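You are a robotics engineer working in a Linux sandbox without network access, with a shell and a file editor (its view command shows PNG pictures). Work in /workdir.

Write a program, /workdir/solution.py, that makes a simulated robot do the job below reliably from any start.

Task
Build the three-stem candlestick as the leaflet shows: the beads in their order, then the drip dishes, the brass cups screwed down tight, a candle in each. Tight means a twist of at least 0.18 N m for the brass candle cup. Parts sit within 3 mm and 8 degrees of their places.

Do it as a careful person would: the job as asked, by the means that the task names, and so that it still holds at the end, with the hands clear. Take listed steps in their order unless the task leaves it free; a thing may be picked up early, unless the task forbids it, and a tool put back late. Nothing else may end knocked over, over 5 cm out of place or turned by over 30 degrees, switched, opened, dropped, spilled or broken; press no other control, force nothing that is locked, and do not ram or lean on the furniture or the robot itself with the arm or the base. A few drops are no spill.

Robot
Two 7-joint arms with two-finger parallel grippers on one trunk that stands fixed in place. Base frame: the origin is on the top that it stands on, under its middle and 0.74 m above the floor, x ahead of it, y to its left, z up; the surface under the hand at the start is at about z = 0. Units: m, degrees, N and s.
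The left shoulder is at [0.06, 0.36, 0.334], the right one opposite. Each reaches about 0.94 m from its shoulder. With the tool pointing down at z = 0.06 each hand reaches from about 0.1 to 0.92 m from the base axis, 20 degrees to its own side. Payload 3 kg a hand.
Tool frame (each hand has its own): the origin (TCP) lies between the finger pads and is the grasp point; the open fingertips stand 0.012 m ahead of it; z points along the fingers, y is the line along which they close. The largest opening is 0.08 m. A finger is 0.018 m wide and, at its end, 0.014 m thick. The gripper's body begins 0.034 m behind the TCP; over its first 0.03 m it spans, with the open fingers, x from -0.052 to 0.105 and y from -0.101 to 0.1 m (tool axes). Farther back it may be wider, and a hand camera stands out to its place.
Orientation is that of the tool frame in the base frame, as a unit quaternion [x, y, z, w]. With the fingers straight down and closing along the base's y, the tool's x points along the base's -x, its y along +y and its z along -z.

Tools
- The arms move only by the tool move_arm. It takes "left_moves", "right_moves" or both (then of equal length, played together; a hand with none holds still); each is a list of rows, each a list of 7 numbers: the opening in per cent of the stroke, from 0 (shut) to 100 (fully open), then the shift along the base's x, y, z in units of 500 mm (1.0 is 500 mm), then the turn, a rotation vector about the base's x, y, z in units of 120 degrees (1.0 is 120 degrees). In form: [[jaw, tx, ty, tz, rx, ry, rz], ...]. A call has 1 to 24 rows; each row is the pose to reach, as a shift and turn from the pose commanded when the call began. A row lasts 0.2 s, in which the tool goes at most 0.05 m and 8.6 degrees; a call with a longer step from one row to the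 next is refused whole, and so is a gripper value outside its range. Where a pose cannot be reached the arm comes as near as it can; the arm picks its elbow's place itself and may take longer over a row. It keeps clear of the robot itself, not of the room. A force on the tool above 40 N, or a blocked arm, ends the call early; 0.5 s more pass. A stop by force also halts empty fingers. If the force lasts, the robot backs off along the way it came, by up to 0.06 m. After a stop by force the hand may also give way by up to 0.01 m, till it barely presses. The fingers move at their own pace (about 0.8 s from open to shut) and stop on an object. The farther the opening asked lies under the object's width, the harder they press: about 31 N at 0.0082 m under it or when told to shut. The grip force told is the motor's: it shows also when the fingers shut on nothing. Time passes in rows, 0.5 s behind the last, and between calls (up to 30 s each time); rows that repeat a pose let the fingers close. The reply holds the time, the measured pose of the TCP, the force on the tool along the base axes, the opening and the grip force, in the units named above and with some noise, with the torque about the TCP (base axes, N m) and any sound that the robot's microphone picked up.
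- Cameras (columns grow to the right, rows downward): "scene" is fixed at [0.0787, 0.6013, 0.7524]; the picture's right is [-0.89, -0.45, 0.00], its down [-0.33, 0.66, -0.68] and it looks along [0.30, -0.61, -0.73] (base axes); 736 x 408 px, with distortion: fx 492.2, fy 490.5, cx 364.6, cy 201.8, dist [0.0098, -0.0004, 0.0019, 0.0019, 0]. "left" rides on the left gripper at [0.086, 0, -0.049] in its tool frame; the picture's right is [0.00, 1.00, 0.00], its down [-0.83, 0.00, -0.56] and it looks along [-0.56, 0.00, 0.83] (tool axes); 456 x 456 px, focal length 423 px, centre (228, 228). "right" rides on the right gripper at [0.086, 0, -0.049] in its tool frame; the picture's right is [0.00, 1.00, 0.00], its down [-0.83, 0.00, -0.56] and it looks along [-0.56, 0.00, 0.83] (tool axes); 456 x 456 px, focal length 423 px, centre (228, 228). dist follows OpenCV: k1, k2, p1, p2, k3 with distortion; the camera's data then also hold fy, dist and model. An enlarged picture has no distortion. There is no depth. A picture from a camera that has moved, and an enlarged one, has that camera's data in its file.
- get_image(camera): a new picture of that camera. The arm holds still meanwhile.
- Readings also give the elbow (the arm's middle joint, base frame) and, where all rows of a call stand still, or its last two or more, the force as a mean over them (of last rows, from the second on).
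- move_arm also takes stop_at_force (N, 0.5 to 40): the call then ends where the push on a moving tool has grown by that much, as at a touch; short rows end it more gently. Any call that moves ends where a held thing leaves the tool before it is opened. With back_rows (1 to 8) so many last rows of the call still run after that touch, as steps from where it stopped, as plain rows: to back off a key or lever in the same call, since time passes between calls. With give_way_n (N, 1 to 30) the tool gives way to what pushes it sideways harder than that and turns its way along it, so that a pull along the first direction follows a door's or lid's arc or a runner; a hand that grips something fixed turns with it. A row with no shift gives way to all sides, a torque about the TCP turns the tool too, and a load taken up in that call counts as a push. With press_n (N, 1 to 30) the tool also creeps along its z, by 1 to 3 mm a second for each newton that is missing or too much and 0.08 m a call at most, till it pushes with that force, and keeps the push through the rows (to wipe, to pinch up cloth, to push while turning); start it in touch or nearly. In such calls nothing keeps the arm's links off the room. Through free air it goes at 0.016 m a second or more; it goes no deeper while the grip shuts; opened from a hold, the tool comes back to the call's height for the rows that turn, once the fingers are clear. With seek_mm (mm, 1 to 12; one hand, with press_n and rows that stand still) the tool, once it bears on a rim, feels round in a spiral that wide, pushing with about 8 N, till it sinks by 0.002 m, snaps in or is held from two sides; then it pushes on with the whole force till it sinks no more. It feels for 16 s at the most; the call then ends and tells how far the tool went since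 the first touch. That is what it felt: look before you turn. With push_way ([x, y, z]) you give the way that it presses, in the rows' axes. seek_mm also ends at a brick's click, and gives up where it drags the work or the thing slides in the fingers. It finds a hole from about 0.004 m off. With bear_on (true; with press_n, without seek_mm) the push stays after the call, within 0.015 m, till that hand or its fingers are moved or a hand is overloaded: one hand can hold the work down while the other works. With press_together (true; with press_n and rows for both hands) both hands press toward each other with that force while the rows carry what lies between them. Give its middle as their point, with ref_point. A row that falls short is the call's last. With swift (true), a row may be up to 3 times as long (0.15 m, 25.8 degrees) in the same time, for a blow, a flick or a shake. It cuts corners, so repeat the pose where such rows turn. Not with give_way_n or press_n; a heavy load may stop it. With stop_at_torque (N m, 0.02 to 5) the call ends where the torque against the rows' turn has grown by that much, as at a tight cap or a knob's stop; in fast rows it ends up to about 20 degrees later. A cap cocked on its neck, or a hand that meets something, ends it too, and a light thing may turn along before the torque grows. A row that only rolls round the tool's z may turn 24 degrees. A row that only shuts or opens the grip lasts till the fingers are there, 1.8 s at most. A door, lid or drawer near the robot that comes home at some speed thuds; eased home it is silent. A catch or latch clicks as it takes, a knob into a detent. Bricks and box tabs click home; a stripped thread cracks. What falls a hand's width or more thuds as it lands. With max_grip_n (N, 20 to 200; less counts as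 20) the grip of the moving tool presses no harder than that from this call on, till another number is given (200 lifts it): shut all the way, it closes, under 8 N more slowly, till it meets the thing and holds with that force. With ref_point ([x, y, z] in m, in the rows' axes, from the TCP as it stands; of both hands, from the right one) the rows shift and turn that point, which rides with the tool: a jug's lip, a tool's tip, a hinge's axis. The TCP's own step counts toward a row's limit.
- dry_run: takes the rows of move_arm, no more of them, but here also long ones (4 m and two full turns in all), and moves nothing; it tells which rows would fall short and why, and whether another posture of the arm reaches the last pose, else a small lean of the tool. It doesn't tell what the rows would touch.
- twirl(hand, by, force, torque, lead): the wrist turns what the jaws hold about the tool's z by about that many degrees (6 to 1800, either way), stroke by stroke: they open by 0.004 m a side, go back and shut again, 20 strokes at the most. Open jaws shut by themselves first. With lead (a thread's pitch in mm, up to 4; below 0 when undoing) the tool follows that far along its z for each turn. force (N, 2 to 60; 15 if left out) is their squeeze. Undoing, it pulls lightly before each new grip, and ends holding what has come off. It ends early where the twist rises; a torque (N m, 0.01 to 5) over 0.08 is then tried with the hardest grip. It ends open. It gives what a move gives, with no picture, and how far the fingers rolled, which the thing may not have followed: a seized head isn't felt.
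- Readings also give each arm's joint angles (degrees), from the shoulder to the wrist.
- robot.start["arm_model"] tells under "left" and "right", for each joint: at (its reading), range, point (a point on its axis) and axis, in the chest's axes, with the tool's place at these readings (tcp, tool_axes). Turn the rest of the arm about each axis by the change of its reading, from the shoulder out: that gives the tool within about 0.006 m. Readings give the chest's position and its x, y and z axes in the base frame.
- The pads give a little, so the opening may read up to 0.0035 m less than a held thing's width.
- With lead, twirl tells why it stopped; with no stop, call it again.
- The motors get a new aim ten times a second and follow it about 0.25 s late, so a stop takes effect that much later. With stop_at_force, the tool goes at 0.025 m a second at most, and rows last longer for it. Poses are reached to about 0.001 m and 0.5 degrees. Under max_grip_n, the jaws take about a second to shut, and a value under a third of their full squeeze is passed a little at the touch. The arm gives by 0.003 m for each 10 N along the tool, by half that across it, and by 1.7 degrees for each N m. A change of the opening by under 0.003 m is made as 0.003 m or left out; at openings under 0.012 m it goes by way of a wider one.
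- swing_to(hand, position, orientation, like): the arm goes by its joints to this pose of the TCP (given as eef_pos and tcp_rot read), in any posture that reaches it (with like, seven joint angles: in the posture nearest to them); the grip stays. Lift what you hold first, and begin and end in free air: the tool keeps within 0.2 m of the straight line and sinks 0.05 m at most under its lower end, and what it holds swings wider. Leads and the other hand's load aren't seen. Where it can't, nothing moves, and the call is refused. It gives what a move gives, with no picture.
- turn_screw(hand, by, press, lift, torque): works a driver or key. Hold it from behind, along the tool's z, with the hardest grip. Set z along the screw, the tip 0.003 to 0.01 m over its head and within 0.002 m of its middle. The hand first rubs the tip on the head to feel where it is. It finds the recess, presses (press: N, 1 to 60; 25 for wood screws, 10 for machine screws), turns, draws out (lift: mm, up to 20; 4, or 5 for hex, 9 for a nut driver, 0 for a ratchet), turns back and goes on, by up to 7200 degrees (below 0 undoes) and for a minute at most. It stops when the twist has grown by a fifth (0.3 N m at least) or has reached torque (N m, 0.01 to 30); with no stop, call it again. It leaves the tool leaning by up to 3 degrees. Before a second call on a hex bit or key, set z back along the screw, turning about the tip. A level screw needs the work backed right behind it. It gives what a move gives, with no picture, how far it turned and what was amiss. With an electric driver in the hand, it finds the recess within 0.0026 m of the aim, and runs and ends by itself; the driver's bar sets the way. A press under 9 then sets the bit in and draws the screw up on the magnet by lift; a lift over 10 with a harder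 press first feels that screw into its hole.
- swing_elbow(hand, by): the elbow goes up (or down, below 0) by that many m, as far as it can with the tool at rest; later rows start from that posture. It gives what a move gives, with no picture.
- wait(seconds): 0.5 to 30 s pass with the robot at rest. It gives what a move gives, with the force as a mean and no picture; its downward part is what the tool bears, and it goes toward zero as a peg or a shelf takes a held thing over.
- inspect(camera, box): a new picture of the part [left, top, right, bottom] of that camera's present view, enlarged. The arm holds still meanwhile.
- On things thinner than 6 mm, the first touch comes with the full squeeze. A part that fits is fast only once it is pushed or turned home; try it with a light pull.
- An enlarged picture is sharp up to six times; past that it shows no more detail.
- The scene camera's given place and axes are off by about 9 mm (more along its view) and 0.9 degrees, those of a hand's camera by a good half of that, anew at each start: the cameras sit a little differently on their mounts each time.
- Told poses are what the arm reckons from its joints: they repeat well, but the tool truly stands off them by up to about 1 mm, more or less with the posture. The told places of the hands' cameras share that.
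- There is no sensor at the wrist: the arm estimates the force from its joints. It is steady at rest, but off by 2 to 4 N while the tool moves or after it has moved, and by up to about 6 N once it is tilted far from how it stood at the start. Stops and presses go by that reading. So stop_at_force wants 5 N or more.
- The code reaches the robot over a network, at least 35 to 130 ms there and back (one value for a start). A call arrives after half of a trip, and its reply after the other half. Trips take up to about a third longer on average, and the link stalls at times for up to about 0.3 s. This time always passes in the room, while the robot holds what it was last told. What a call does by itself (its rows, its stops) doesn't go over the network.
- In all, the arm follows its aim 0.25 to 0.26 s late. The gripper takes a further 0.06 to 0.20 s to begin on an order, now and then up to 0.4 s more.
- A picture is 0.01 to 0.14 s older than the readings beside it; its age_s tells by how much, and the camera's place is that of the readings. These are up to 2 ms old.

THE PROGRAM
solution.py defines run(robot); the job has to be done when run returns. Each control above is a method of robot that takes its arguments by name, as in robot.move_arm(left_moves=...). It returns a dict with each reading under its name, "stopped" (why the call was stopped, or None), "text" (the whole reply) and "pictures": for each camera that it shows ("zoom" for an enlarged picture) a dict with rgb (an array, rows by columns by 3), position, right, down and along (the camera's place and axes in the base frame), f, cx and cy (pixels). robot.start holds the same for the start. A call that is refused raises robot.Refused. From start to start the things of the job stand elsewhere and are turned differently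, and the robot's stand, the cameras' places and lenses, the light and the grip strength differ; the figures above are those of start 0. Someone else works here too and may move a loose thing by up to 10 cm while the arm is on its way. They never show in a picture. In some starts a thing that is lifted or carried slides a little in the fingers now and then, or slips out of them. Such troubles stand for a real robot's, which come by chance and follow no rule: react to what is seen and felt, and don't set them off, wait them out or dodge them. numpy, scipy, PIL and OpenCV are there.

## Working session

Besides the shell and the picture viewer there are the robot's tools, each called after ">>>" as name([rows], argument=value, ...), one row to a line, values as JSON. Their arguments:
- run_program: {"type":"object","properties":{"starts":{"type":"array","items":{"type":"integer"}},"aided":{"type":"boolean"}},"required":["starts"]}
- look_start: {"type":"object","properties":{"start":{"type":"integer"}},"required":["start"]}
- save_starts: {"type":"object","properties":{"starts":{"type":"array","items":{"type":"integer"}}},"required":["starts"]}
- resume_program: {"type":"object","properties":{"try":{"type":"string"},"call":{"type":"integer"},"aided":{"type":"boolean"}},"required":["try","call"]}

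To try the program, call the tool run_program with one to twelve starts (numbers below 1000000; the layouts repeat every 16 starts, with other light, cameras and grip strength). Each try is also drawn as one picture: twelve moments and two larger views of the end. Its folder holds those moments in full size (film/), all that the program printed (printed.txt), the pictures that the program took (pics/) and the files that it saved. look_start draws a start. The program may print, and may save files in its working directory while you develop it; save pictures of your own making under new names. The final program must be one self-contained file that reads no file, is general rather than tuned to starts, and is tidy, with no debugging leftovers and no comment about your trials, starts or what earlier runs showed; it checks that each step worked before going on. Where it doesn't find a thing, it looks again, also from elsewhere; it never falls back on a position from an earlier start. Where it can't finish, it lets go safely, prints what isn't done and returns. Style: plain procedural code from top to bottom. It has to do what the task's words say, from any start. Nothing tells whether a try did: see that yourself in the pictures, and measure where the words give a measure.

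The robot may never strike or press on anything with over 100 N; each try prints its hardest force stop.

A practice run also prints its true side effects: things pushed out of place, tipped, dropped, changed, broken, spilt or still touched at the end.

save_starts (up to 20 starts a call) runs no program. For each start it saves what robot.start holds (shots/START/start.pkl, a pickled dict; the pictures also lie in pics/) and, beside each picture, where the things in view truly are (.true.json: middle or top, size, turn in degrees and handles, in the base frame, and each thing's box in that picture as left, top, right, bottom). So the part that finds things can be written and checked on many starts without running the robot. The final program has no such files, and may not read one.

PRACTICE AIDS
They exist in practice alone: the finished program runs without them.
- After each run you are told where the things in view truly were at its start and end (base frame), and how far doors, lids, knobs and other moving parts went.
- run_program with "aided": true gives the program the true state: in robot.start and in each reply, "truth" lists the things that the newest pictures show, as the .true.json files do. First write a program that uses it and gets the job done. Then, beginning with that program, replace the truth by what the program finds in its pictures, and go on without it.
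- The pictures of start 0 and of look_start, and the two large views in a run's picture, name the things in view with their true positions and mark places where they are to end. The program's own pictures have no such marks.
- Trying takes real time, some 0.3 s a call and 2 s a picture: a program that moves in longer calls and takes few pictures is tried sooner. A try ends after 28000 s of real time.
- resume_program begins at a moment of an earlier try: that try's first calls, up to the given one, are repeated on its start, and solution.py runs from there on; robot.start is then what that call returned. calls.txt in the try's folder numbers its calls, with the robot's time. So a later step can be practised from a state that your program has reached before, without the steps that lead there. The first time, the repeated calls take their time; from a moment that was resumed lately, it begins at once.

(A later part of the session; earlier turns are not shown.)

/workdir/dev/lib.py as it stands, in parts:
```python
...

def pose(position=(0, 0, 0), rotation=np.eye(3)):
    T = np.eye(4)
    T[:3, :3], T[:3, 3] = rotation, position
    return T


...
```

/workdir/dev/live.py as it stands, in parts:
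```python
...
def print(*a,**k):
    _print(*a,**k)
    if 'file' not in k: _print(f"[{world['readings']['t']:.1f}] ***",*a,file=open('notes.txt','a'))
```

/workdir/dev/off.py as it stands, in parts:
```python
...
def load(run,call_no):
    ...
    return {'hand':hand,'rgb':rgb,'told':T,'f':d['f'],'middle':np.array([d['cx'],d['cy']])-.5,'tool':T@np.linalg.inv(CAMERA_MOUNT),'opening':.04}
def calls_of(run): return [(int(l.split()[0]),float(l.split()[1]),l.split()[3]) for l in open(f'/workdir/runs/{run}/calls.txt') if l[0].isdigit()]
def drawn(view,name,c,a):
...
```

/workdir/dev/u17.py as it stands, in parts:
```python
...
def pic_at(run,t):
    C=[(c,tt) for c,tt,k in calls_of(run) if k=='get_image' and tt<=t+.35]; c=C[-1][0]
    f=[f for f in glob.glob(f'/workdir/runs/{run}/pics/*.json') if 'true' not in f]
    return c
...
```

View /workdir/runs/054_start92/film.png

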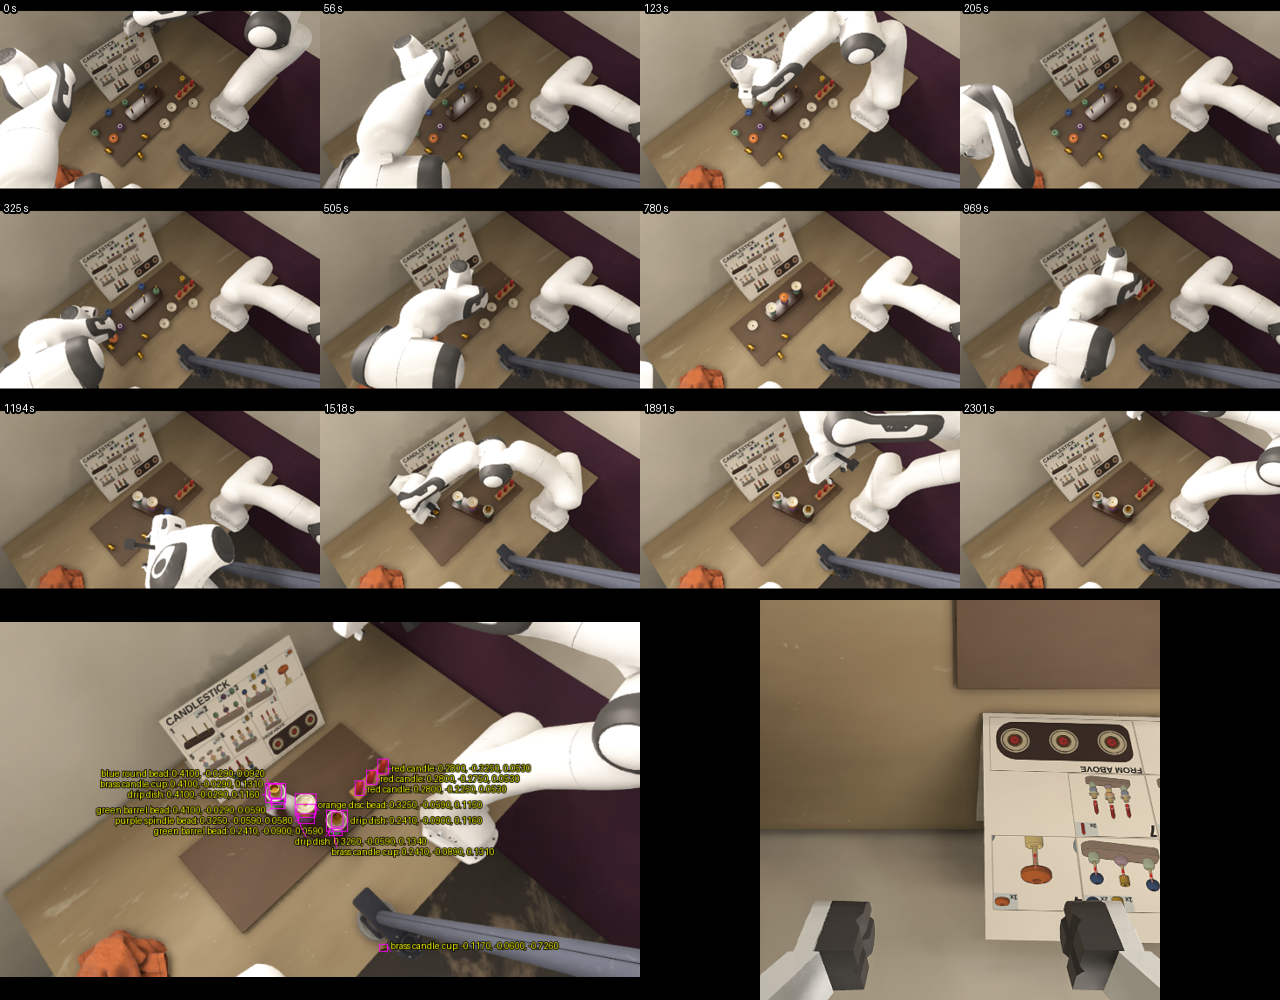

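```bash
cd /workdir
head -5 runs/054_start92/calls.txt; cat src/f_view.py src/h_find.py
```

```text
1 1.4 s move_arm
2 2.9 s move_arm
3 4.3 s swing_to
4 7.7 s move_arm
5 10.0 s swing_to


# ------------------------------------------------------------------ pictures

def picture(hand, region=None):
    """A picture of the hand's camera, or a region of it enlarged."""
    reply = call("inspect", camera=hand, box=region) if region else call("get_image", camera=hand)
    data = reply["pictures"]["zoom" if region else hand]
    axes = Rotation.from_matrix(np.column_stack([data["right"], data["down"], data["along"]])).as_matrix()
    tool = tool_pose(hand)
    return {"hand": hand, "rgb": data["rgb"], "told": pose((tool @ CAMERA_MOUNT)[:3, 3], axes), "f": data["f"],
            "middle": np.array([data["cx"], data["cy"]]) - 0.5, "tool": tool, "opening": grip_width(hand)}


def steady_picture(hand):
    call("wait", seconds=0.5)
    return picture(hand)


def camera_pose(view):
    return view["told"] @ world["mount error"][view["hand"]]


def project(view, points):
    T = camera_pose(view)
    local = (points - T[:3, 3]) @ T[:3, :3]
    return view["middle"] + view["f"] * local[..., :2] / np.maximum(local[..., 2:], 1e-3)


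def rays(view, pixels):
    flat = (np.asarray(pixels, float) - view["middle"]) / view["f"]
    return unit(np.concatenate([flat, np.ones_like(flat[..., :1])], -1) @ camera_pose(view)[:3, :3].T)


def at_height(view, pixels, height):
    """Where the pixels' rays meet a level plane."""
    eye, along = camera_pose(view)[:3, 3], rays(view, pixels)
    return eye + along * (height - eye[2]) / np.minimum(along[..., 2:], -1e-3)


def in_sight(view, points):
    """Whether the points lie in the picture and are not behind the fingers."""
    pixels = project(view, points)
    seen = (pixels > 1).all(-1) & (pixels < np.array(view["rgb"].shape[1::-1]) - 2).all(-1)
    eye, local = ((p - view["tool"][:3, 3]) @ view["tool"][:3, :3] for p in (camera_pose(view)[:3, 3], points))
    for x in np.linspace(-0.009, 0.009, 5):
        meets = eye + (local - eye) * (x - eye[0]) / np.minimum(local[..., :1] - eye[0], -1e-3)
        beside = np.abs(meets[..., 1]) - view["opening"] / 2
        seen &= (local[..., 0] > x - 0.004) | (meets[..., 2] > 0.0135) | (beside < -0.001) | (beside > 0.024)
    return seen


def region_about(view, point, reach):
    """The square of the picture that holds what lies within reach of a point; None if the point is out of view."""
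    size, middle = view["rgb"].shape[0], project(view, point)
    if not in_sight(view, point):
        return None
    half = int(np.clip(reach * view["f"] / np.linalg.norm(point - view["told"][:3, 3]), size / 12, size / 2 - 1))
    left, top = (int(v) for v in np.clip(middle - half, 0, size - 2 * half))
    return [left, top, left + 2 * half, top + 2 * half]


def close_up(view, point, reach):
    region = region_about(view, point, reach)
    return region and picture(view["hand"], region)


def crop(view, point, reach):
    region = region_about(view, point, reach)
    if region is None:
        return None
    left, top, right, bottom = region
    return {**view, "rgb": view["rgb"][top:bottom, left:right], "middle": view["middle"] - (left, top)}


def look_at(hand, target, distance, wish):
    """A picture of the target from where `wish`, a cost of the viewing direction, is low; None if there is no way."""
    turns = np.array([tool_rotation(yaw, lean) for yaw in range(0, 360, 20) for lean in (-15, 0, 18, 34, 52)])
    directions = turns @ CAMERA_MOUNT[:3, 2]
    poses = np.array([pose(target - distance * d - R @ CAMERA_MOUNT[:3, 3], R) for R, d in zip(turns, directions)])
    shapes = obstacles(hand)
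    sight = target - np.linspace(0.05, distance, 16)[:, None] * directions[:, None]
    blocked = clearance(np.concatenate([sight, np.full((len(sight), 16, 1), 0.012)], 2), shapes) < 0
    free = np.flatnonzero(hand_clearance(poses, carried_balls(hand), shapes) > 0.012)
    if len(free) == 0:
        return None
    q, cost = postures_for(hand, [poses[free]], shapes)
    cost += (wish(directions) + 2 * blocked)[free] + 0.15 * np.abs(q - posture(hand)).max(1)
    for i in np.argsort(cost)[:4]:
        if np.isfinite(cost[i]) and travel(hand, q[i]):
            return steady_picture(hand)
    return None


def from_above(directions):
    return angle_between(directions, -UP) / 12


def unlike(views):
    """The wish for a slanting view from another side than those so far."""
    def wish(directions):
        cost = np.abs(angle_between(directions, -UP) - 34) / 25
        for view in views:
            cost += np.clip(58 - angle_between(directions, view["told"][:3, 2]), 0, None) ** 2 / 900
        return cost
    return wish


# ------------------------------------------- finding the stand and the room

def patches(view, colour, radius):
    """The pixels where a patch of that colour and about that radius stands out, the plainest first."""
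    layer = likeness(tints(view["rgb"], 0.7), colour).astype(np.float32)
    size = radius * view["f"] / np.linalg.norm(at_height(view, view["middle"], 0.05) - view["told"][:3, 3])
    contrast = cv2.GaussianBlur(layer, (0, 0), 0.6 * size) - cv2.GaussianBlur(layer, (0, 0), 1.6 * size)
    peaks = (contrast > 0.12) & (contrast == cv2.dilate(contrast, np.ones((2 * int(size) + 1,) * 2)))
    pixels = np.argwhere(peaks)[np.argsort(-contrast[peaks]), ::-1].astype(float)
    return pixels[in_sight(view, at_height(view, pixels, 0.05))]


def around(point, reach, step):
    ticks = np.arange(-reach, reach + step / 2, step)
    return point + np.array([(x, y, 0) for x in ticks for y in ticks])


def sight_crown(wide, stem, reach):
    """Where, within reach of its expected place, the stem's topmost thing is, and the close-up; None if it isn't."""
    name, height, shown_from = crown(stem)
    view = close_up(wide, on_stem(stem, height), reach + 0.008 + KINDS[name]["radius"] + KINDS[name]["height"] / 4)
    if view is None:
        return None
    guesses = around(on_stem(stem, height), reach, 0.004)
    centre, _, score = fit(name, [view], guesses, UP, (0.02, 0.02, 1e-5, 1e-4), (3, 1.5, 0.8), shown_from)
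    note("crown", stem, name, centre - on_stem(stem, height), score)
    return (centre, view) if score > 0.3 else None


def stand_through(stems, first, last):
    """The stand's pose with these two stems at these two places."""
    along = (last - first) * np.sign(stems[1] - stems[0])
    rotation = turn(UP, np.degrees(np.arctan2(-along[0], along[1])))
    return pose(((first + last) / 2 - rotation @ TIPS[stems].mean(0)) * (1, 1, 0), rotation)


def stand_guesses(view):
    """Poses of the stand for which the picture has a fitting patch at each stem, the likeliest first."""
    places = []
    for stem in range(3):
        name, height, _ = crown(stem)
        pixels = patches(view, KINDS[name]["colour"], KINDS[name]["radius"])[:60]
        places.append(at_height(view, pixels, height - 0.007 * (name == "tip")))
    span, centre = places[2] - places[0][:, None], (places[2] + places[0][:, None]) / 2
    misfit = np.abs(np.linalg.norm(span[..., :2], axis=-1) - np.ptp(TIPS[:, 1])) + (span[..., 1] <= 0)
    misfit += np.linalg.norm((centre[:, :, None] - places[1])[..., :2], axis=-1).min(-1, initial=1)
    pairs = np.argwhere(misfit < 0.025)[np.argsort(misfit[misfit < 0.025])]
    return [stand_through([0, 2], places[0][first], places[2][last]) for first, last in pairs[:5]]


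def see_stand(wide, stems):
    """Take the stand's pose from this view; tell whether all of these stems were made out."""
    before = world["stand"]
    for guess in ([] if before is None else [before]) + stand_guesses(wide):
        world["stand"] = guess
        first = sight_crown(wide, stems[0], 0.012)
        last = first and sight_crown(wide, stems[1], 0.012)
        if last:
            world["stand"] = stand_through(stems[:2], first[0], last[0])
            if all(sight_crown(wide, stem, 0.008) for stem in stems[2:]):
                return True
    world["stand"] = before
    return False


def locate_stand(hand, stem_in_doubt=None):
    """Look where the stand was or is likely to be, and from elsewhere if that doesn't show it."""
    middle = np.array([0.38, 0, 0.05]) if world["stand"] is None else on_stem(1, 0.1)
    for shift in ((0, 0), (0, -0.12), (0, 0.12), (-0.12, 0), (0.05, -0.22), (0.05, 0.22)):
        wide = look_at(hand, middle + (*shift, 0), 0.45, from_above)
        if wide and see_stand(wide, [stem for stem in (0, 2, 1) if stem != stem_in_doubt]):
            return
    raise Setback("the stand is not to be seen")


def adjust_camera(hand, sightings):
    """Fit how the camera sits on its hand, and where the stand is, to the tips as seen; return the misses."""
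    stand = world["stand"]

    def misses(x):
        world["mount error"][hand] = pose(x[:3] * MM, Rotation.from_rotvec(x[3:6], degrees=True).as_matrix())
        world["stand"] = stand @ pose((*(x[6:8] * MM), 0), turn(UP, x[8]))
        tips = apply(world["stand"], TIPS)
        off = [(project(view, tips[stem]) - pixel) * np.linalg.norm(tips[stem] - view["told"][:3, 3]) / view["f"]
               for view, stem, pixel in sightings]
        return np.concatenate([np.ravel(off) / (0.4 * MM), x / (4, 4, 4, 0.5, 0.5, 0.5, 50, 50, 20)])

    best = least_squares(misses, np.zeros(9), loss="soft_l1").x
    return np.linalg.norm(misses(best)[:-9].reshape(-1, 2), axis=1) * 0.4 * MM


def calibrate(hand):
    """Look at the stems' tips from several sides until the views agree."""
    views, sightings = [], []
    for distance in (0.3, 0.26, 0.3, 0.26, 0.34, 0.28, 0.32, 0.24):
        wide = look_at(hand, on_stem(1, 0.12), distance, unlike(views))
        if wide is None:
            continue
        views.append(wide)
        for stem in range(3):
            seen = sight_crown(wide, stem, 0.024 if len(views) < 4 else 0.012)
            if seen:
                sightings.append((seen[1], stem, project(seen[1], seen[0])))
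        agreeing = np.sum(adjust_camera(hand, sightings) < 0.8 * MM) if sightings else 0
        if len(views) >= 5 and agreeing >= max(12, 0.8 * len(sightings)):
            return
    raise Setback(f"the {hand} camera could not make out the stems")


def top_map(views, heights):
    """A map of the table's tints, pieced together from the pictures, and the points that they lie at.

    Of the tints at these heights over each point the highest counts, so that a dark slab shows without its sides.
    """
    grid = np.dstack(np.meshgrid(np.arange(0, 0.75, 0.002), np.arange(-0.65, 0.65, 0.002), [0], indexing="ij"))
    total, count = 0, 0
    for view in views:
        tint, seen = tints(view["rgb"], 0.7), in_sight(view, grid)[..., None]
        layers = [cv2.remap(tint, project(view, grid + z * UP).astype(np.float32), None, cv2.INTER_LINEAR)
                  for z in heights]
        total, count = total + seen * np.max(layers, 0), count + seen
    tint = total / np.maximum(count, 1)
    return np.where(count > 0, tint, np.median(tint[count[..., 0] > 0], 0)).astype(np.float32), grid


def find_outline(layer, points, allowed, depth_inside):
    """The pose, at an allowed point, for which the layer is highest just within an outline and lowest just without."""
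    cells = np.dstack(np.meshgrid(*[np.arange(-180, 181) * 0.002] * 2, [0], indexing="ij"))
    best, best_contrast = None, 0.08
    for yaw in range(-15, 16):
        depth = depth_inside(cells @ turn(UP, yaw)) / 0.005
        weights = depth * np.exp(-depth ** 2 / 2)
        weights /= np.where(depth > 0, weights[depth > 0].sum(), -weights[depth < 0].sum())
        contrast = cv2.filter2D(layer, -1, weights.astype(np.float32)) * allowed
        if contrast.max() > best_contrast:
            best_contrast = contrast.max()
            best = pose(points[np.unravel_index(contrast.argmax(), contrast.shape)], turn(UP, yaw))
    note("outline", best_contrast)
    if best is None:
        raise Setback("the board or the leaflet is not to be seen")
    return best


def room_about(board, leaflet, leaflet_half_width):
    """The leaning leaflet, the rag beside the board, and bounds that keep the arms off the walls and their fittings."""
    sheet = leaflet @ pose(rotation=turn((0, 1, 0), 30)) @ pose((0.05, 0, 0.155))
    return [box(sheet, (0.05, leaflet_half_width, 0.16)),
            box(board @ pose((0, 0.585, 0)), (0.1, 0.065), 0.04),
            box(board @ pose((0.88, 0, 0)), (0.5, 3, 3)), box(board @ pose((0.77, 0, 1.25)), (0.5, 3, 0.5)),
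            box(board @ pose((0, -1.19, 0)), (3, 0.5, 3))]


def measure_room(views):
    """Find the dark board under the stand and, behind it, the foot of the white leaflet."""
    tint, points = top_map(views, (0, BOARD_HALF[2]))
    under_stand = (np.abs(points - world["stand"][:3, 3]) < np.subtract(BOARD_HALF, STAND_HALF))[..., :2].all(-1)
    board = find_outline(-tint[..., 1], points, under_stand, lambda p: (BOARD_HALF[:2] - np.abs(p[..., :2])).min(-1))
    tint, points = top_map(views, (0.003,))
    paper = np.clip(tint[..., 2] - tint[..., 0], -0.7, 0)
    behind_board = np.linalg.norm(points - apply(board, np.array([(0.2, 0, 0)])), axis=-1) < 0.14
    leaflet = find_outline(paper, points, behind_board, lambda p: np.where(
        p[..., 0] < 0.03, np.minimum(p[..., 0], LEAFLET_HALF_WIDTH - np.abs(p[..., 1])), 1))
    world["floors"][1:] = [box(board, BOARD_HALF)]
    world["room"] = room_about(board, leaflet, LEAFLET_HALF_WIDTH + 0.004)
```

```bash
cd /workdir && cat > dev/span.py <<'E'
# montage of the program's pictures between two robot times:  span.py run t0 t1 [zoom] [cols] [size]
import sys,glob,os,cv2,numpy as np,json
run,t0,t1=sys.argv[1],float(sys.argv[2]),float(sys.argv[3]); zoom=len(sys.argv)>4 and sys.argv[4]=='1'
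cols=int(sys.argv[5]) if len(sys.argv)>5 else 6; size=int(sys.argv[6]) if len(sys.argv)>6 else 300
C=[(int(l.split()[0]),float(l.split()[1]),l.split()[3]) for l in open(f'/workdir/runs/{run}/calls.txt') if l[0].isdigit()]
F=sorted([f for f in glob.glob(f'/workdir/runs/{run}/pics/*.json') if 'true' not in f and '/000_' not in f],key=lambda f:int(os.path.basename(f).split('_')[0]))
N=[c for c in C if c[2] in('inspect','get_image')]; print(len(F),len(N))
ims=[]
for f,c in zip(F,N):
    if t0<=c[1]<=t1 and (zoom or c[2]=='get_image'):
        im=cv2.resize(cv2.imread(f[:-4]+'png'),(size,size),interpolation=cv2.INTER_AREA); d=json.load(open(f))
        cv2.putText(im,f"{c[0]} {c[1]:.0f}s {os.path.basename(f)[-10:-5]} "+' '.join(f'{v:.2f}' for v in d['position']),(3,14),0,.42,(0,255,255),1,cv2.LINE_AA); ims.append(im)
ims+=[ims[0]*0]*(-len(ims)%cols)
cv2.imwrite('/workdir/view/a.png',np.vstack([np.hstack(ims[i:i+cols]) for i in range(0,len(ims),cols)]))
print(' '.join(f'{c[0]}:{c[1]:.0f}:{c[2][:5]}' for c in C if t0<=c[1]<=t1 and c[2] not in('inspect','wait')))
E
python3 dev/span.py 054_start92 900 1130
```

```text
496 496
685:904:move_ 686:905:move_ 687:906:move_ 688:909:swing 689:913:move_ 690:916:move_ 691:922:move_ 693:923:get_i 695:928:swing 697:929:get_i 699:931:move_ 700:934:swing 701:935:move_ 702:935:dry_r 704:936:get_i 706:937:move_ 707:940:move_ 708:941:move_ 709:943:move_ 710:946:swing 711:946:move_ 712:946:dry_r 714:947:get_i 716:948:move_ 717:952:move_ 718:969:move_ 719:970:move_ 720:972:move_ 722:973:get_i 725:977:swing 727:980:move_ 728:982:move_ 729:983:swing 730:984:move_ 731:985:move_ 732:986:swing 734:988:get_i 736:990:swing 737:991:swing 739:992:get_i 744:993:get_i 746:996:swing 747:998:swing 748:999:swing 749:1000:swing 751:1002:get_i 753:1004:swing 754:1005:swing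 756:1006:get_i 758:1010:swing 760:1012:get_i 762:1015:swing 764:1016:get_i 767:1017:get_i 769:1022:swing 771:1023:get_i 773:1027:swing 775:1028:get_i 777:1030:swing 778:1032:swing 780:1033:get_i 782:1035:swing 783:1036:swing 784:1038:swing 786:1039:get_i 788:1043:swing 789:1045:swing 790:1048:swing 792:1049:get_i 793:1051:swing 794:1052:swing 796:1054:get_i 797:1057:move_ 798:1059:move_ 800:1060:get_i 801:1062:move_ 802:1063:swing 803:1066:swing 805:1067:get_i 806:1070:swing 808:1071:get_i 809:1073:swing 811:1074:get_i 812:1077:swing 814:1078:get_i 815:1081:swing 817:1082:get_i 818:1084:swing 819:1085:move_ 821:1086:get_i 822:1088:move_ 824:1089:get_i 825:1092:swing 827:1093:get_i 828:1096:swing 829:1101:swing 831:1102:get_i 832:1104:swing 833:1105:move_ 835:1106:get_i 836:1122:move_ 837:1124:swing 838:1127:move_ 839:1128:swing 841:1129:get_i
```

View /workdir/view/a.png

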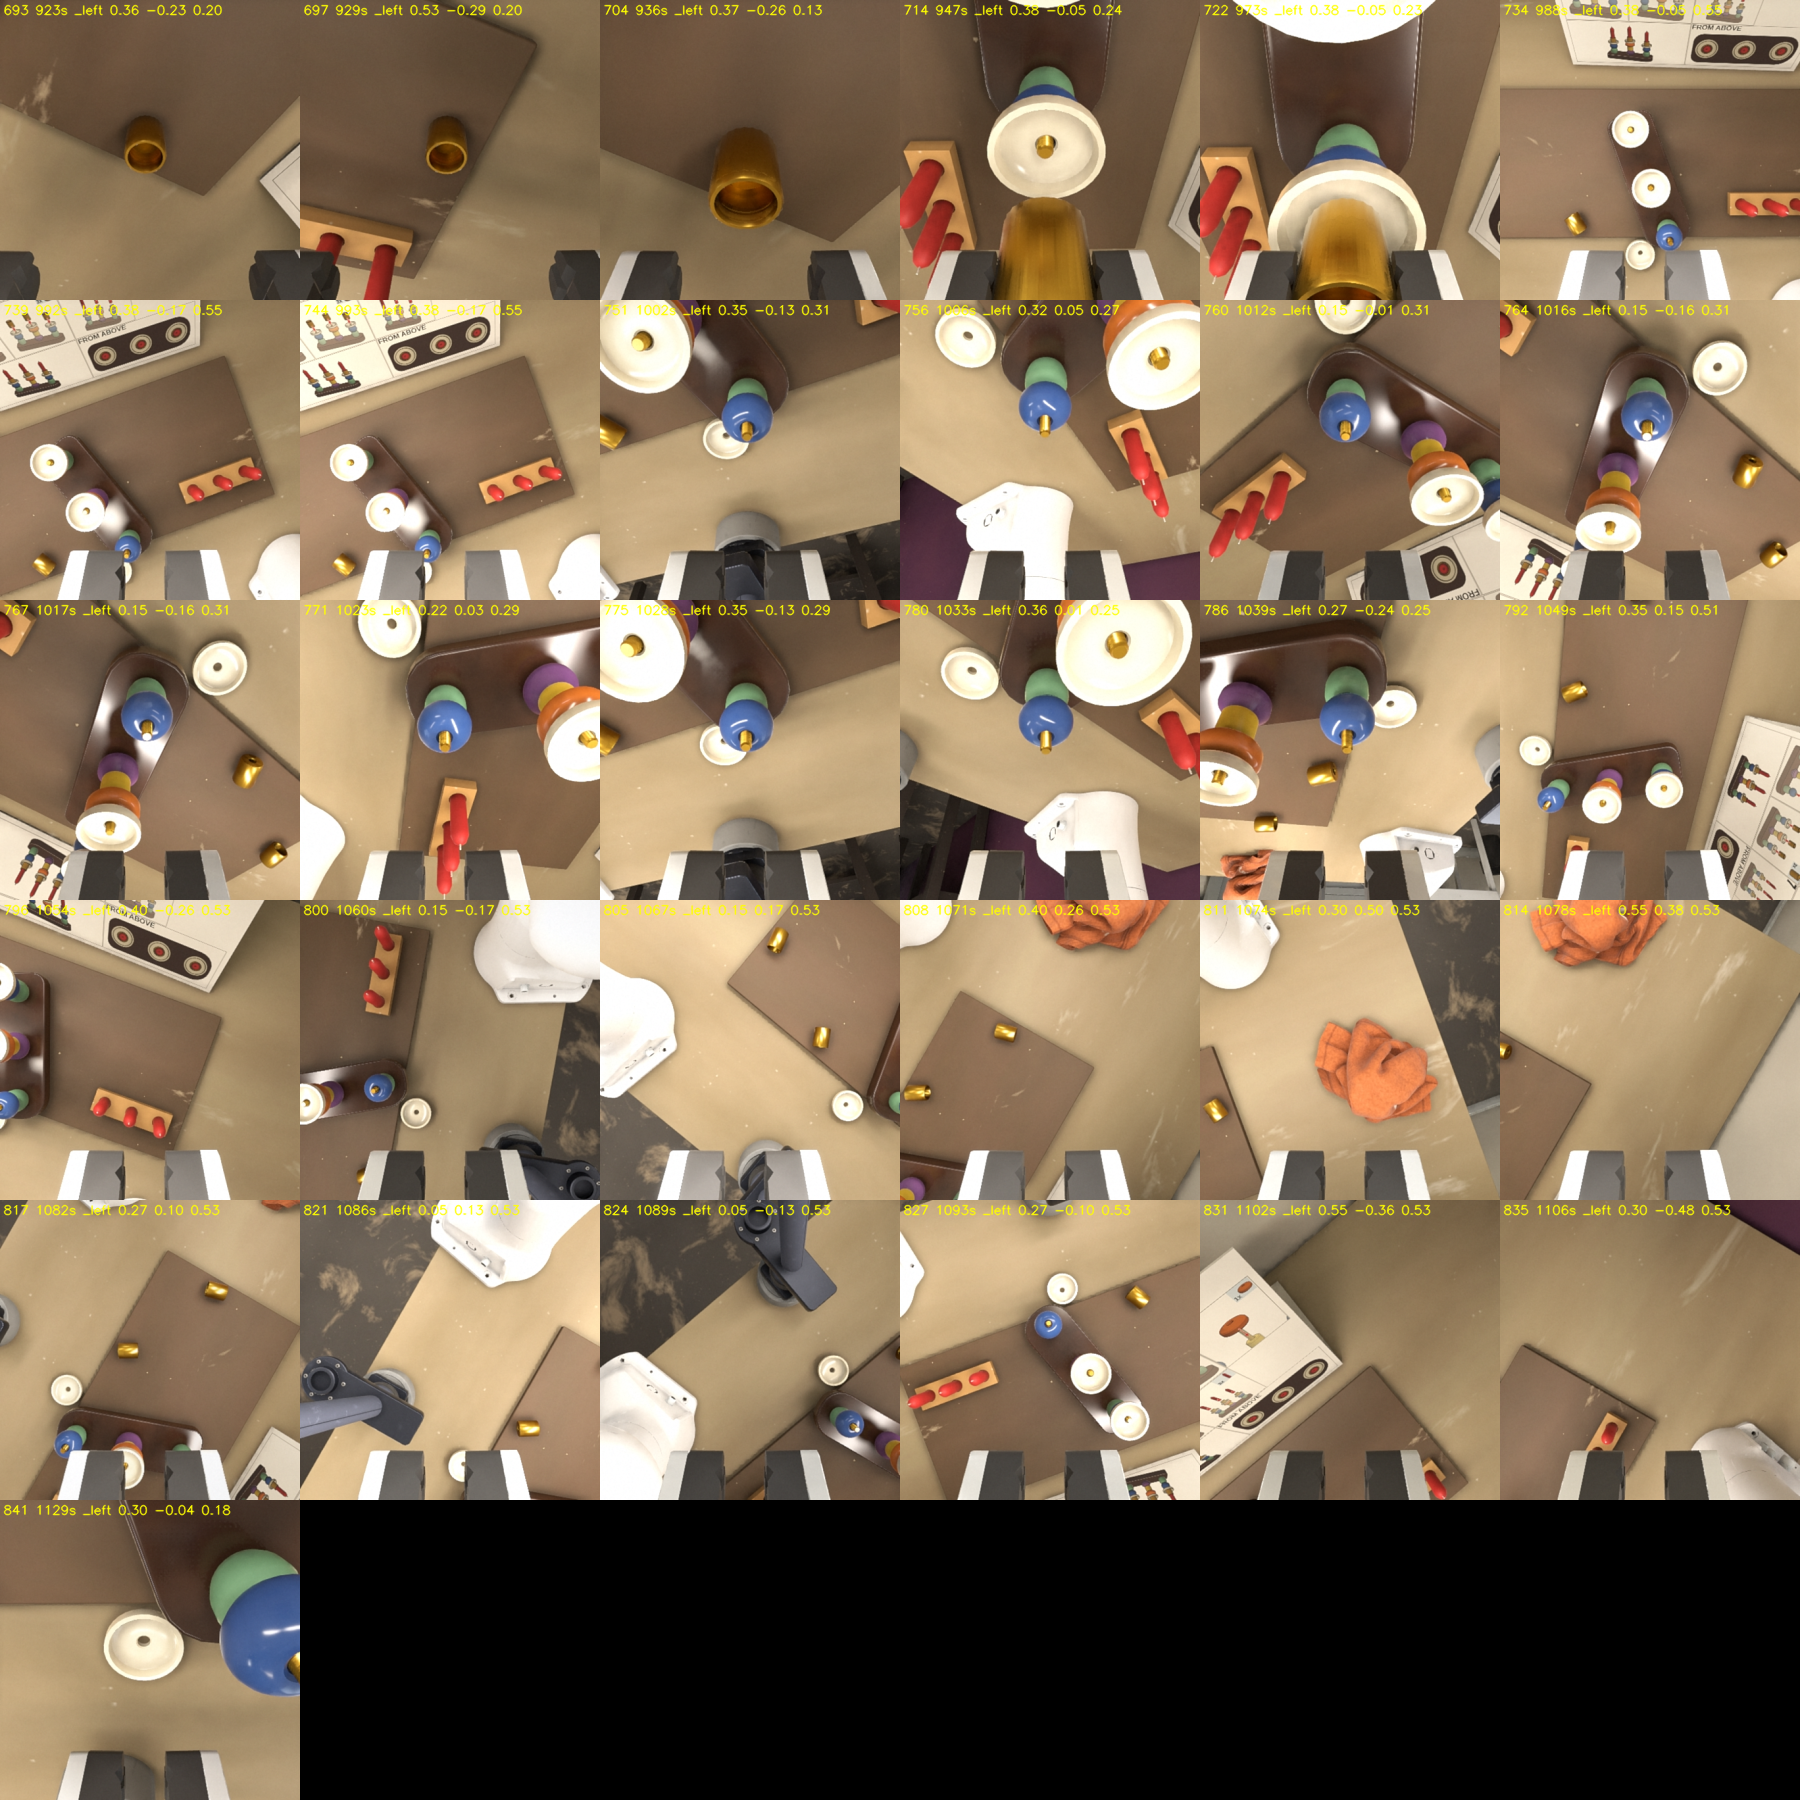

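```bash
cd /workdir
for r in 054_start85 054_start80 051_start71; do echo $r; awk '$1+0>0{d=$2-p; if($4=="twirl"||($4=="move_arm"&&d>5.5)) printf "%s:%.0f:%s(%.0f) ",$1,$2,substr($4,1,2),d; p=$2}' runs/$r/calls.txt; echo; done
```

```text
054_start85
152:198:mo(6) 317:449:mo(9) 628:935:tw(67) 629:987:tw(52) 670:1042:tw(12) 738:1200:tw(70) 739:1238:tw(38) 754:1262:mo(13) 835:1436:tw(65) 836:1486:tw(50) 
054_start80
165:209:mo(7) 349:452:mo(11) 422:551:mo(6) 578:770:mo(17) 661:960:tw(66) 662:999:tw(39) 729:1097:mo(7) 731:1166:tw(67) 732:1215:tw(49) 747:1233:mo(7) 775:1286:mo(20) 893:1525:tw(65) 894:1585:tw(60) 
051_start71
300:384:mo(11) 349:471:mo(12) 381:510:mo(6) 412:556:mo(10) 442:598:mo(10) 477:650:mo(7) 641:930:tw(65) 642:978:tw(48) 657:1009:mo(20) 738:1143:mo(17) 774:1251:tw(66) 775:1300:tw(49) 790:1327:mo(16) 871:1454:mo(6) 873:1522:tw(65) 874:1596:tw(75) 
```

```bash
cd /workdir && python3 dev/span.py 054_start85 850 1050 0 6 260; cp view/a.png view/b1.png;  python3 dev/span.py 054_start80 1270 1385 0 6 260; cp view/a.png view/b2.png; python3 dev/span.py 051_start71 1115 1185 0 6 260; cp view/a.png view/b3.png; python3 -c "
import cv2,numpy as np
cv2.imwrite('view/a.png',np.vstack([cv2.imread(f'view/b{i}.png') for i in (1,2,3)]))"
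```

```text
308 308
614:851:move_ 615:852:move_ 616:854:move_ 617:855:move_ 618:857:swing 619:859:swing 620:860:move_ 621:860:dry_r 623:861:get_i 625:862:move_ 626:866:move_ 627:869:move_ 628:935:twirl 629:987:twirl 630:988:move_ 631:990:move_ 632:992:swing 634:993:get_i 638:995:get_i 640:997:swing 642:998:get_i 645:1002:swing 647:1003:get_i 651:1005:get_i 653:1007:swing 655:1008:get_i 657:1011:swing 658:1015:move_ 659:1018:move_ 660:1019:move_ 661:1022:swing 662:1023:move_ 663:1023:dry_r 665:1024:get_i 667:1025:move_ 668:1028:move_ 669:1029:move_ 670:1042:twirl 671:1042:move_ 672:1044:move_ 673:1046:swing 675:1047:get_i 679:1049:get_i
325 325
775:1286:move_ 776:1287:swing 777:1288:swing 778:1288:move_ 779:1289:dry_r 781:1290:get_i 783:1291:move_ 784:1294:move_ 785:1295:move_ 786:1296:move_ 787:1300:swing 788:1302:swing 789:1303:move_ 790:1303:dry_r 791:1304:move_ 792:1309:move_ 793:1310:move_ 794:1311:move_ 795:1313:swing 797:1314:get_i 799:1320:swing 801:1321:get_i 803:1326:swing 804:1329:move_ 805:1333:move_ 806:1334:move_ 807:1338:swing 808:1338:move_ 809:1339:dry_r 811:1340:get_i 813:1341:move_ 814:1344:move_ 815:1345:move_ 816:1346:move_ 817:1351:swing 818:1354:swing 820:1358:move_ 821:1360:swing 823:1361:get_i 826:1367:move_ 827:1368:move_ 828:1368:dry_r 829:1369:move_ 830:1374:move_ 831:1374:move_ 832:1376:move_ 834:1377:get_i 835:1379:swing 836:1380:swing 838:1382:get_i
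309 309
728:1115:move_ 729:1117:swing 730:1119:swing 731:1120:move_ 732:1120:dry_r 734:1121:get_i 736:1123:move_ 737:1126:move_ 738:1143:move_ 739:1144:move_ 740:1146:move_ 742:1147:get_i 745:1151:swing 747:1154:move_ 748:1156:move_ 749:1158:swing 751:1159:get_i 755:1160:get_i 757:1163:swing 759:1164:get_i 761:1167:swing 762:1171:move_ 763:1174:move_ 764:1175:move_ 765:1178:swing 766:1178:move_ 767:1178:dry_r 769:1180:get_i 771:1181:move_ 772:1184:move_ 773:1185:move_
```

View /workdir/view/a.png

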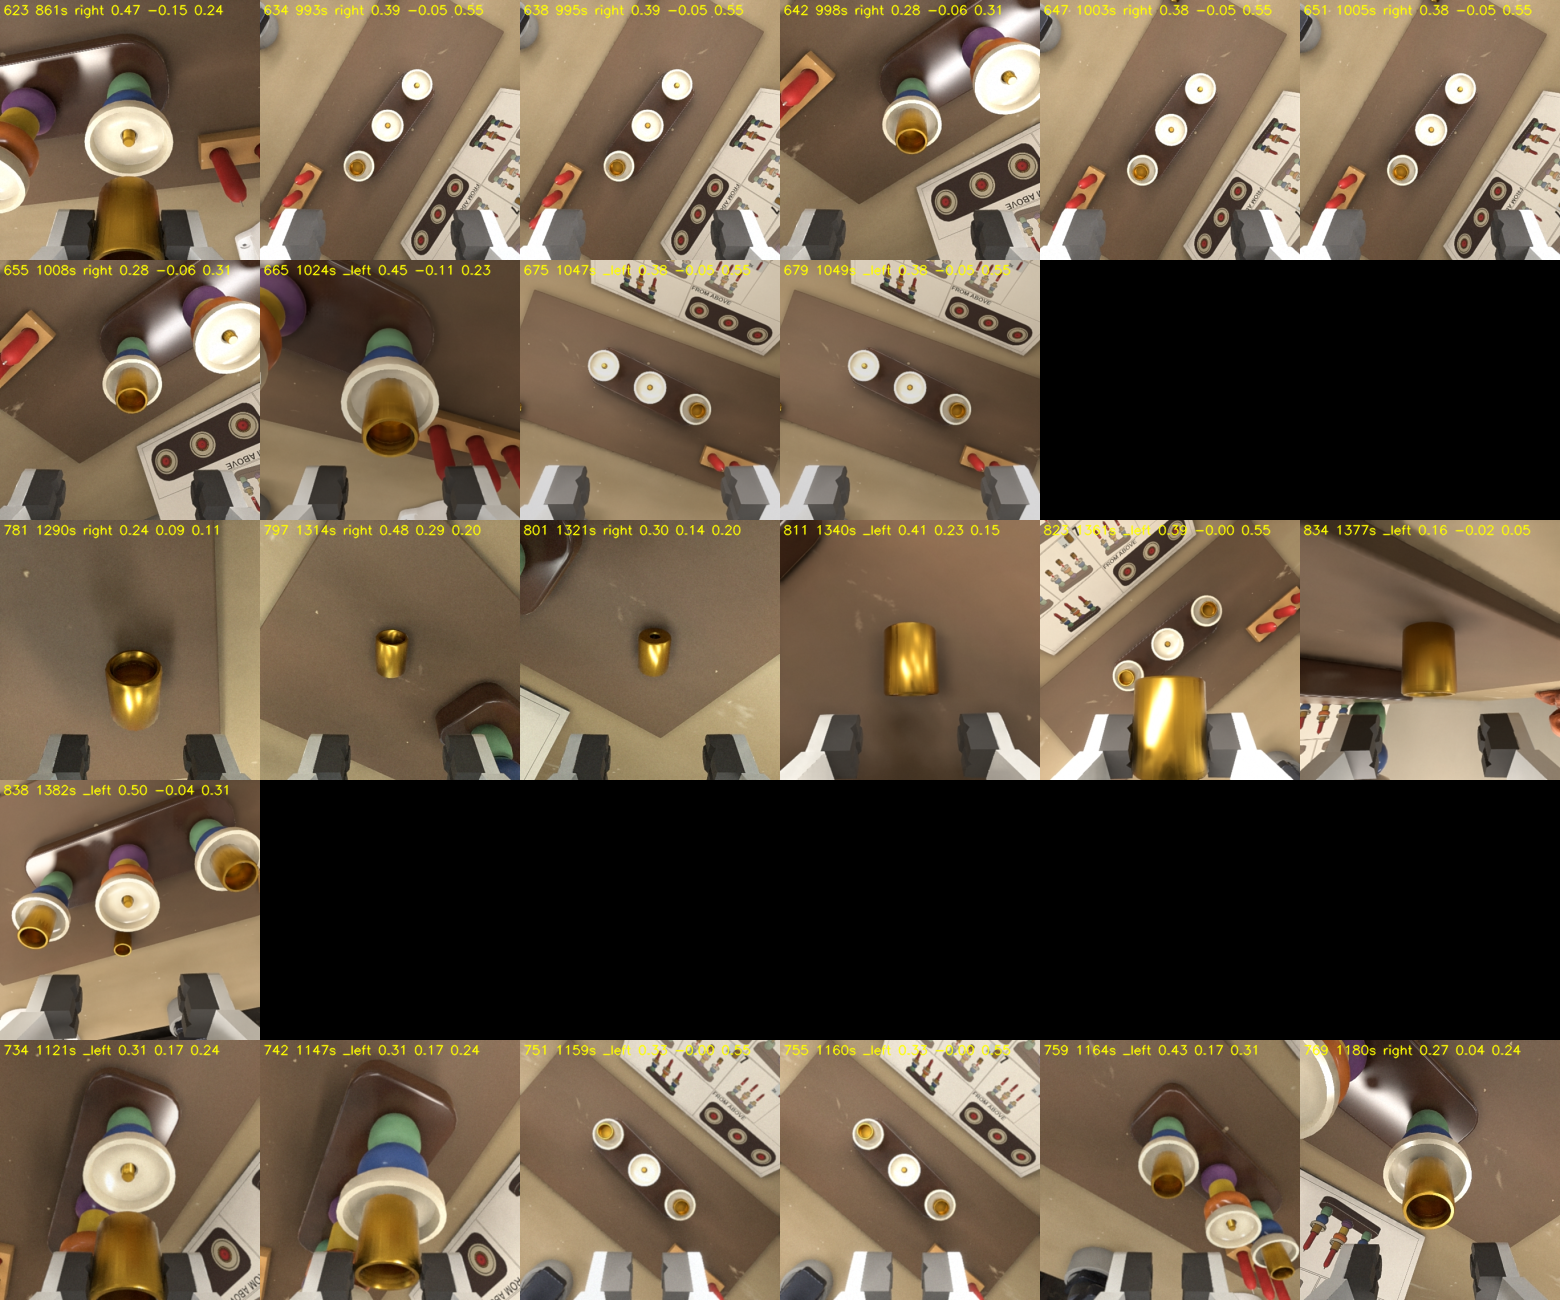

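```bash
cd /workdir
cat src/i_parts.py; python3 dev/span.py 054_start89 470 640 0 8 228 >/dev/null
```

```text
# --------------------------------------------------------- finding the parts

def floor_at(points):
    """The height of what a part would lie on there: table, board or stand."""
    heights = np.zeros(np.shape(points)[:-1])
    for shape in (world["floors"][1], stand_base()):
        heights[distance_to(shape, points * np.array([1, 1, 0])) < 0] = shape["half"][2]
    return heights


def depth_below(name, axes):
    """How far the part reaches below its middle when its axis points that way."""
    rise = np.asarray(axes)[..., 2:]
    radii, heights = KINDS[name]["outline"].T
    return (np.sqrt(np.clip(1 - rise ** 2, 0, 1)) * radii - rise * heights).max(-1)


def axis_guesses(name):
    """The ways in which such a part can come to rest."""
    level = fan(UP[None], 16)[0]
    tilts = np.radians(RESTING_TILTS.get(name, (25, 50, 70, 90)))
    ends = [UP, -UP] if name in ("cup", "dish") else [UP]
    return np.vstack(ends + [np.sin(tilt) * level + np.cos(tilt) * UP for tilt in tilts])


def kinds_of(colour):
    return [name for name, shape in KINDS.items() if shape["colour"] == colour and name != "tip"]


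def best_fit(colour, views, guess, height_give, reaches):
    """The part of that colour that suits the pictures best; `guess` gives a kind's first centres and axes."""
    parts = []
    for name in kinds_of(colour):
        give = (0.02, 0.02, height_give, 0.2 if name in ("candle", "cup", "yellow") else 1.0)
        centres, axes = guess(name)
        floor = np.min(centres[:, 2] - depth_below(name, axes))
        centre, axis, score = fit(name, views, centres, axes, give, reaches, floor=floor)
        axis = -axis if KINDS[name]["either way"] and axis[2] < 0 else axis
        parts.append({"kind": name, "centre": centre, "axis": axis, "score": score, "sure": False, "tried": []})
    return max(parts, key=lambda part: part["score"])


def along_ray(name, view, pixel):
    """Resting poses of a part that shows at the pixel."""
    axes = axis_guesses(name)
    shifts = np.repeat((-0.03, 0, 0.03) if name == "candle" else 0, len(axes))[:, None]
    axes = np.resize(axes, (len(shifts), 3))
    heights = floor_at(at_height(view, pixel, 0.04)) + depth_below(name, axes)[:, None] + shifts * axes[:, 2:]
    return at_height(view, pixel, heights) - shifts * axes, axes


def is_hidden(view, point, shapes):
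    eye = view["told"][:3, 3]
    sight = point + np.linspace(0, 0.4, 60)[:, None] * unit(eye - point)
    return any(distance_to(shape, sight).min() < 0 for shape in shapes)


def find_parts(views):
    """The loose parts that the pictures show."""
    screens = robot_shapes(views[0]["hand"]) + world["room"] + stand_shapes()
    parts = []
    for colour in ("red", "green", "blue", "purple", "orange", "yellow", "white"):
        tried, reach = [], 0.09 if colour == "red" else 0.05
        for view in views:
            for pixel in patches(view, colour, KINDS[kinds_of(colour)[0]]["radius"]):
                point = at_height(view, pixel, floor_at(at_height(view, pixel, 0.04)) + 0.016)
                known = [part_shape(part) for part in parts if KINDS[part["kind"]]["colour"] == colour]
                if is_hidden(view, point, screens + known) or any(np.linalg.norm(point - p) < 0.008 for p in tried):
                    continue
                tried.append(point)
                crops = [crop(other, point, reach) for other in views if not is_hidden(other, point, screens)]
                crops = [other for other in crops if other]
                part = best_fit(colour, crops, lambda name: along_ray(name, view, pixel), 0.001, (8, 4, 2))
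                if part["score"] > -0.05:
                    parts.append(part)
    parts.sort(key=lambda part: -part["score"])
    return [part for i, part in enumerate(parts)
            if all(distance_to(part_shape(better), part["centre"]) > 0.003 for better in parts[:i])]


def resting_near(name, centre):
    """Resting poses of a part at about that place, on each floor that is close by."""
    axes = axis_guesses(name)
    rack = [RACK_HALF[2] for shape in world["rack"] if distance_to(shape, centre * (1, 1, 0)) < 0.02]
    floors = np.unique([*floor_at(around(centre, 0.02, 0.02)), *rack])
    heights = (floors[:, None] + depth_below(name, axes)).reshape(-1, 1)
    return centre * (1, 1, 0) + heights * UP, np.tile(axes, (len(floors), 1))


def socket_evidence(views, part):
    """Above zero if the pictures show the cup's socket at the head of its axis, below zero if at the foot."""
    evidence = 0.0
    spokes = fan(part["axis"][None], 24)[0]
    for view in views:
        eye = camera_pose(view)[:3, 3]
        end_on = unit(eye - part["centre"]) @ part["axis"]
        if abs(end_on) > 0.3:
            face = part["centre"] + np.sign(end_on) * part["axis"] * KINDS["cup"]["height"] / 2
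            rings = project(view, face + np.arange(3, 12.6, 0.5)[:, None, None] * MM * spokes).astype(np.float32)
            steps = np.abs(np.diff(cv2.remap(tints(view["rgb"], 0.8)[..., 1], rings, None, cv2.INTER_LINEAR), axis=0))
            bore, socket = (np.percentile(steps[ring].max(0), 35) for ring in (slice(0, 6), slice(15, 19)))
            note("end", end_on, bore, socket)
            evidence += np.sign(end_on) * np.clip(np.log((socket + 0.01) / (bore + 0.01)), -1.5, 1.5)
    return evidence


def settle(part):
    """Where a part all but stands or lies flat on its floor, take it to do so exactly."""
    axis = part["axis"]
    if abs(axis[2]) > 0.994:
        axis = np.sign(axis[2]) * UP
    elif abs(axis[2]) < 0.04:
        axis = unit(axis * (1, 1, 0))
    height = floor_at(part["centre"]) + depth_below(part["kind"], axis)
    if abs(part["centre"][2] - height) < 0.0025:
        part.update(centre=np.array([*part["centre"][:2], height]), axis=axis)


def least_score(name):
    """Under this score a fit is taken for a chance likeness; many things look somewhat like a white dish."""
    return 0.25 if name == "dish" else 0.05


def measure(colour, views, centre):
    """The part that these close-ups show; `sure` tells whether its pose is beyond doubt."""
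    directions = np.array([unit(centre - view["told"][:3, 3]) for view in views])
    spread = angle_between(directions[:, None], directions).max()
    height_give = 0.012 if spread > 25 else 0.001
    part = best_fit(colour, views, lambda name: resting_near(name, centre), height_give, (8, 4, 2, 1.2, 0.8))
    part["sure"] = spread > 25 and part["score"] > least_score(part["kind"]) + 0.15
    if part["kind"] == "cup":
        evidence = socket_evidence(views, part)
        part["axis"] = part["axis"] * (1 if evidence >= 0 else -1)
        part["sure"] = part["sure"] and abs(evidence) > 0.8
    settle(part)
    return part


def facing(axis):
    """The wish for a view that shows one end of a lying part."""
    return lambda directions: 4 * np.clip(0.65 - np.abs(directions @ axis), 0, None)


def study(hand, part):
    """Measure a part from several sides; tell whether this hand's camera could see its place at all."""
    colour, views = KINDS[part["kind"]]["colour"], []
    for count in range(4):
        fresh, end_on = unlike(views), facing(part["axis"] * (count > 0 and abs(part["axis"][2]) < 0.6))
        wide = look_at(hand, part["centre"], 0.21, lambda directions: fresh(directions) + end_on(directions))
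        view = wide and close_up(wide, part["centre"], 0.06 if colour == "red" else 0.045)
        if not view or any(angle_between(view["told"][:3, 2], old["told"][:3, 2]) < 5 for old in views):
            break
        views.append(view)
        part.update(measure(colour, views, part["centre"]), tried=part["tried"])
        truth_of(part["kind"], part["centre"])
        note("study", hand, part["kind"], part["centre"], part["axis"], part["score"], part["sure"])
        if part["sure"] or (count > 0 and part["score"] < least_score(part["kind"])):
            break
    return bool(views)


def far_hand(point):
    """The hand that reaches a place best: the one from the other side."""
    return "left" if point[1] < 0 else "right"


def survey(hand, widely=False):
    """Pictures of the table from above."""
    places = [(0.38, 0), (0.4, -0.26), (0.15, -0.17), (0.15, 0.17), (0.4, 0.26)]
    if widely:
        places += [(0.3, 0.5), (0.55, 0.38), (0.27, 0.1), (0.05, 0.13),
                   (0.05, -0.13), (0.27, -0.1), (0.55, -0.36), (0.3, -0.48)]
    views = [look_at(hand, np.array([*place, 0]), 0.53, from_above) for place in places]
    if not any(views):
        raise Setback(f"the {hand} arm found no place to look from")
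    return [view for view in views if view]


def colour_of(part):
    return KINDS[part["kind"]]["colour"]


def doubt(part):
    part.update(sure=False, tried=[])


def forget(part):
    world["parts"] = [other for other in world["parts"] if other is not part]


def namesakes(part, parts, reach):
    """Those of the parts that have this one's colour and lie within reach of it."""
    return [other for other in parts if other is not part and colour_of(other) == colour_of(part)
            and np.linalg.norm((other["centre"] - part["centre"])[:2]) < reach]


def note_parts(views):
    """Bring the list of loose parts up to date; those that have not moved keep what is known of them."""
    known, found = world["parts"], find_parts(views)
    studied = [part for part in known if part["sure"] or part["tried"]]
    missed = [part for part in known if not namesakes(part, found, 0.007)]
    world["parts"] = [next(iter(namesakes(part, studied, 0.007)), part) for part in found]
    world["parts"] += [{**part, "score": 0, "sure": False, "tried": []} for part in missed]


def is_spurious(part):
    """Whether it is another sighting of a known part, or all loose parts of its colour are accounted for."""
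    sure = [other for other in world["parts"] if other["sure"]]
    names = kinds_of(colour_of(part))
    loose = sum(name in names for name, _ in JOB) - sum(name in names for stack in world["stacks"] for name in stack)
    return bool(namesakes(part, sure, 0.012)) or len(namesakes(part, sure, np.inf)) >= loose


def study_new_parts():
    """Study what has only been seen from afar, the plain sightings first, with both hands where doubt remains."""
    for faint_too in (False, True):
        first = world["working hand"]
        for hand, any_side in ((first, False), (OTHER[first], True), (first, True)):
            for part in sorted(world["parts"], key=lambda part: part["centre"][1]):
                plain = part["score"] > least_score(part["kind"])
                due = (faint_too or plain) and (any_side or far_hand(part["centre"]) == hand)
                if not part["sure"] and is_spurious(part):
                    forget(part)
                elif not part["sure"] and due and hand not in part["tried"]:
                    take_turn(hand)
                    part["tried"].append(hand)
                    if study(hand, part) and (part["score"] < least_score(part["kind"]) or is_spurious(part)):
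                        forget(part)
```

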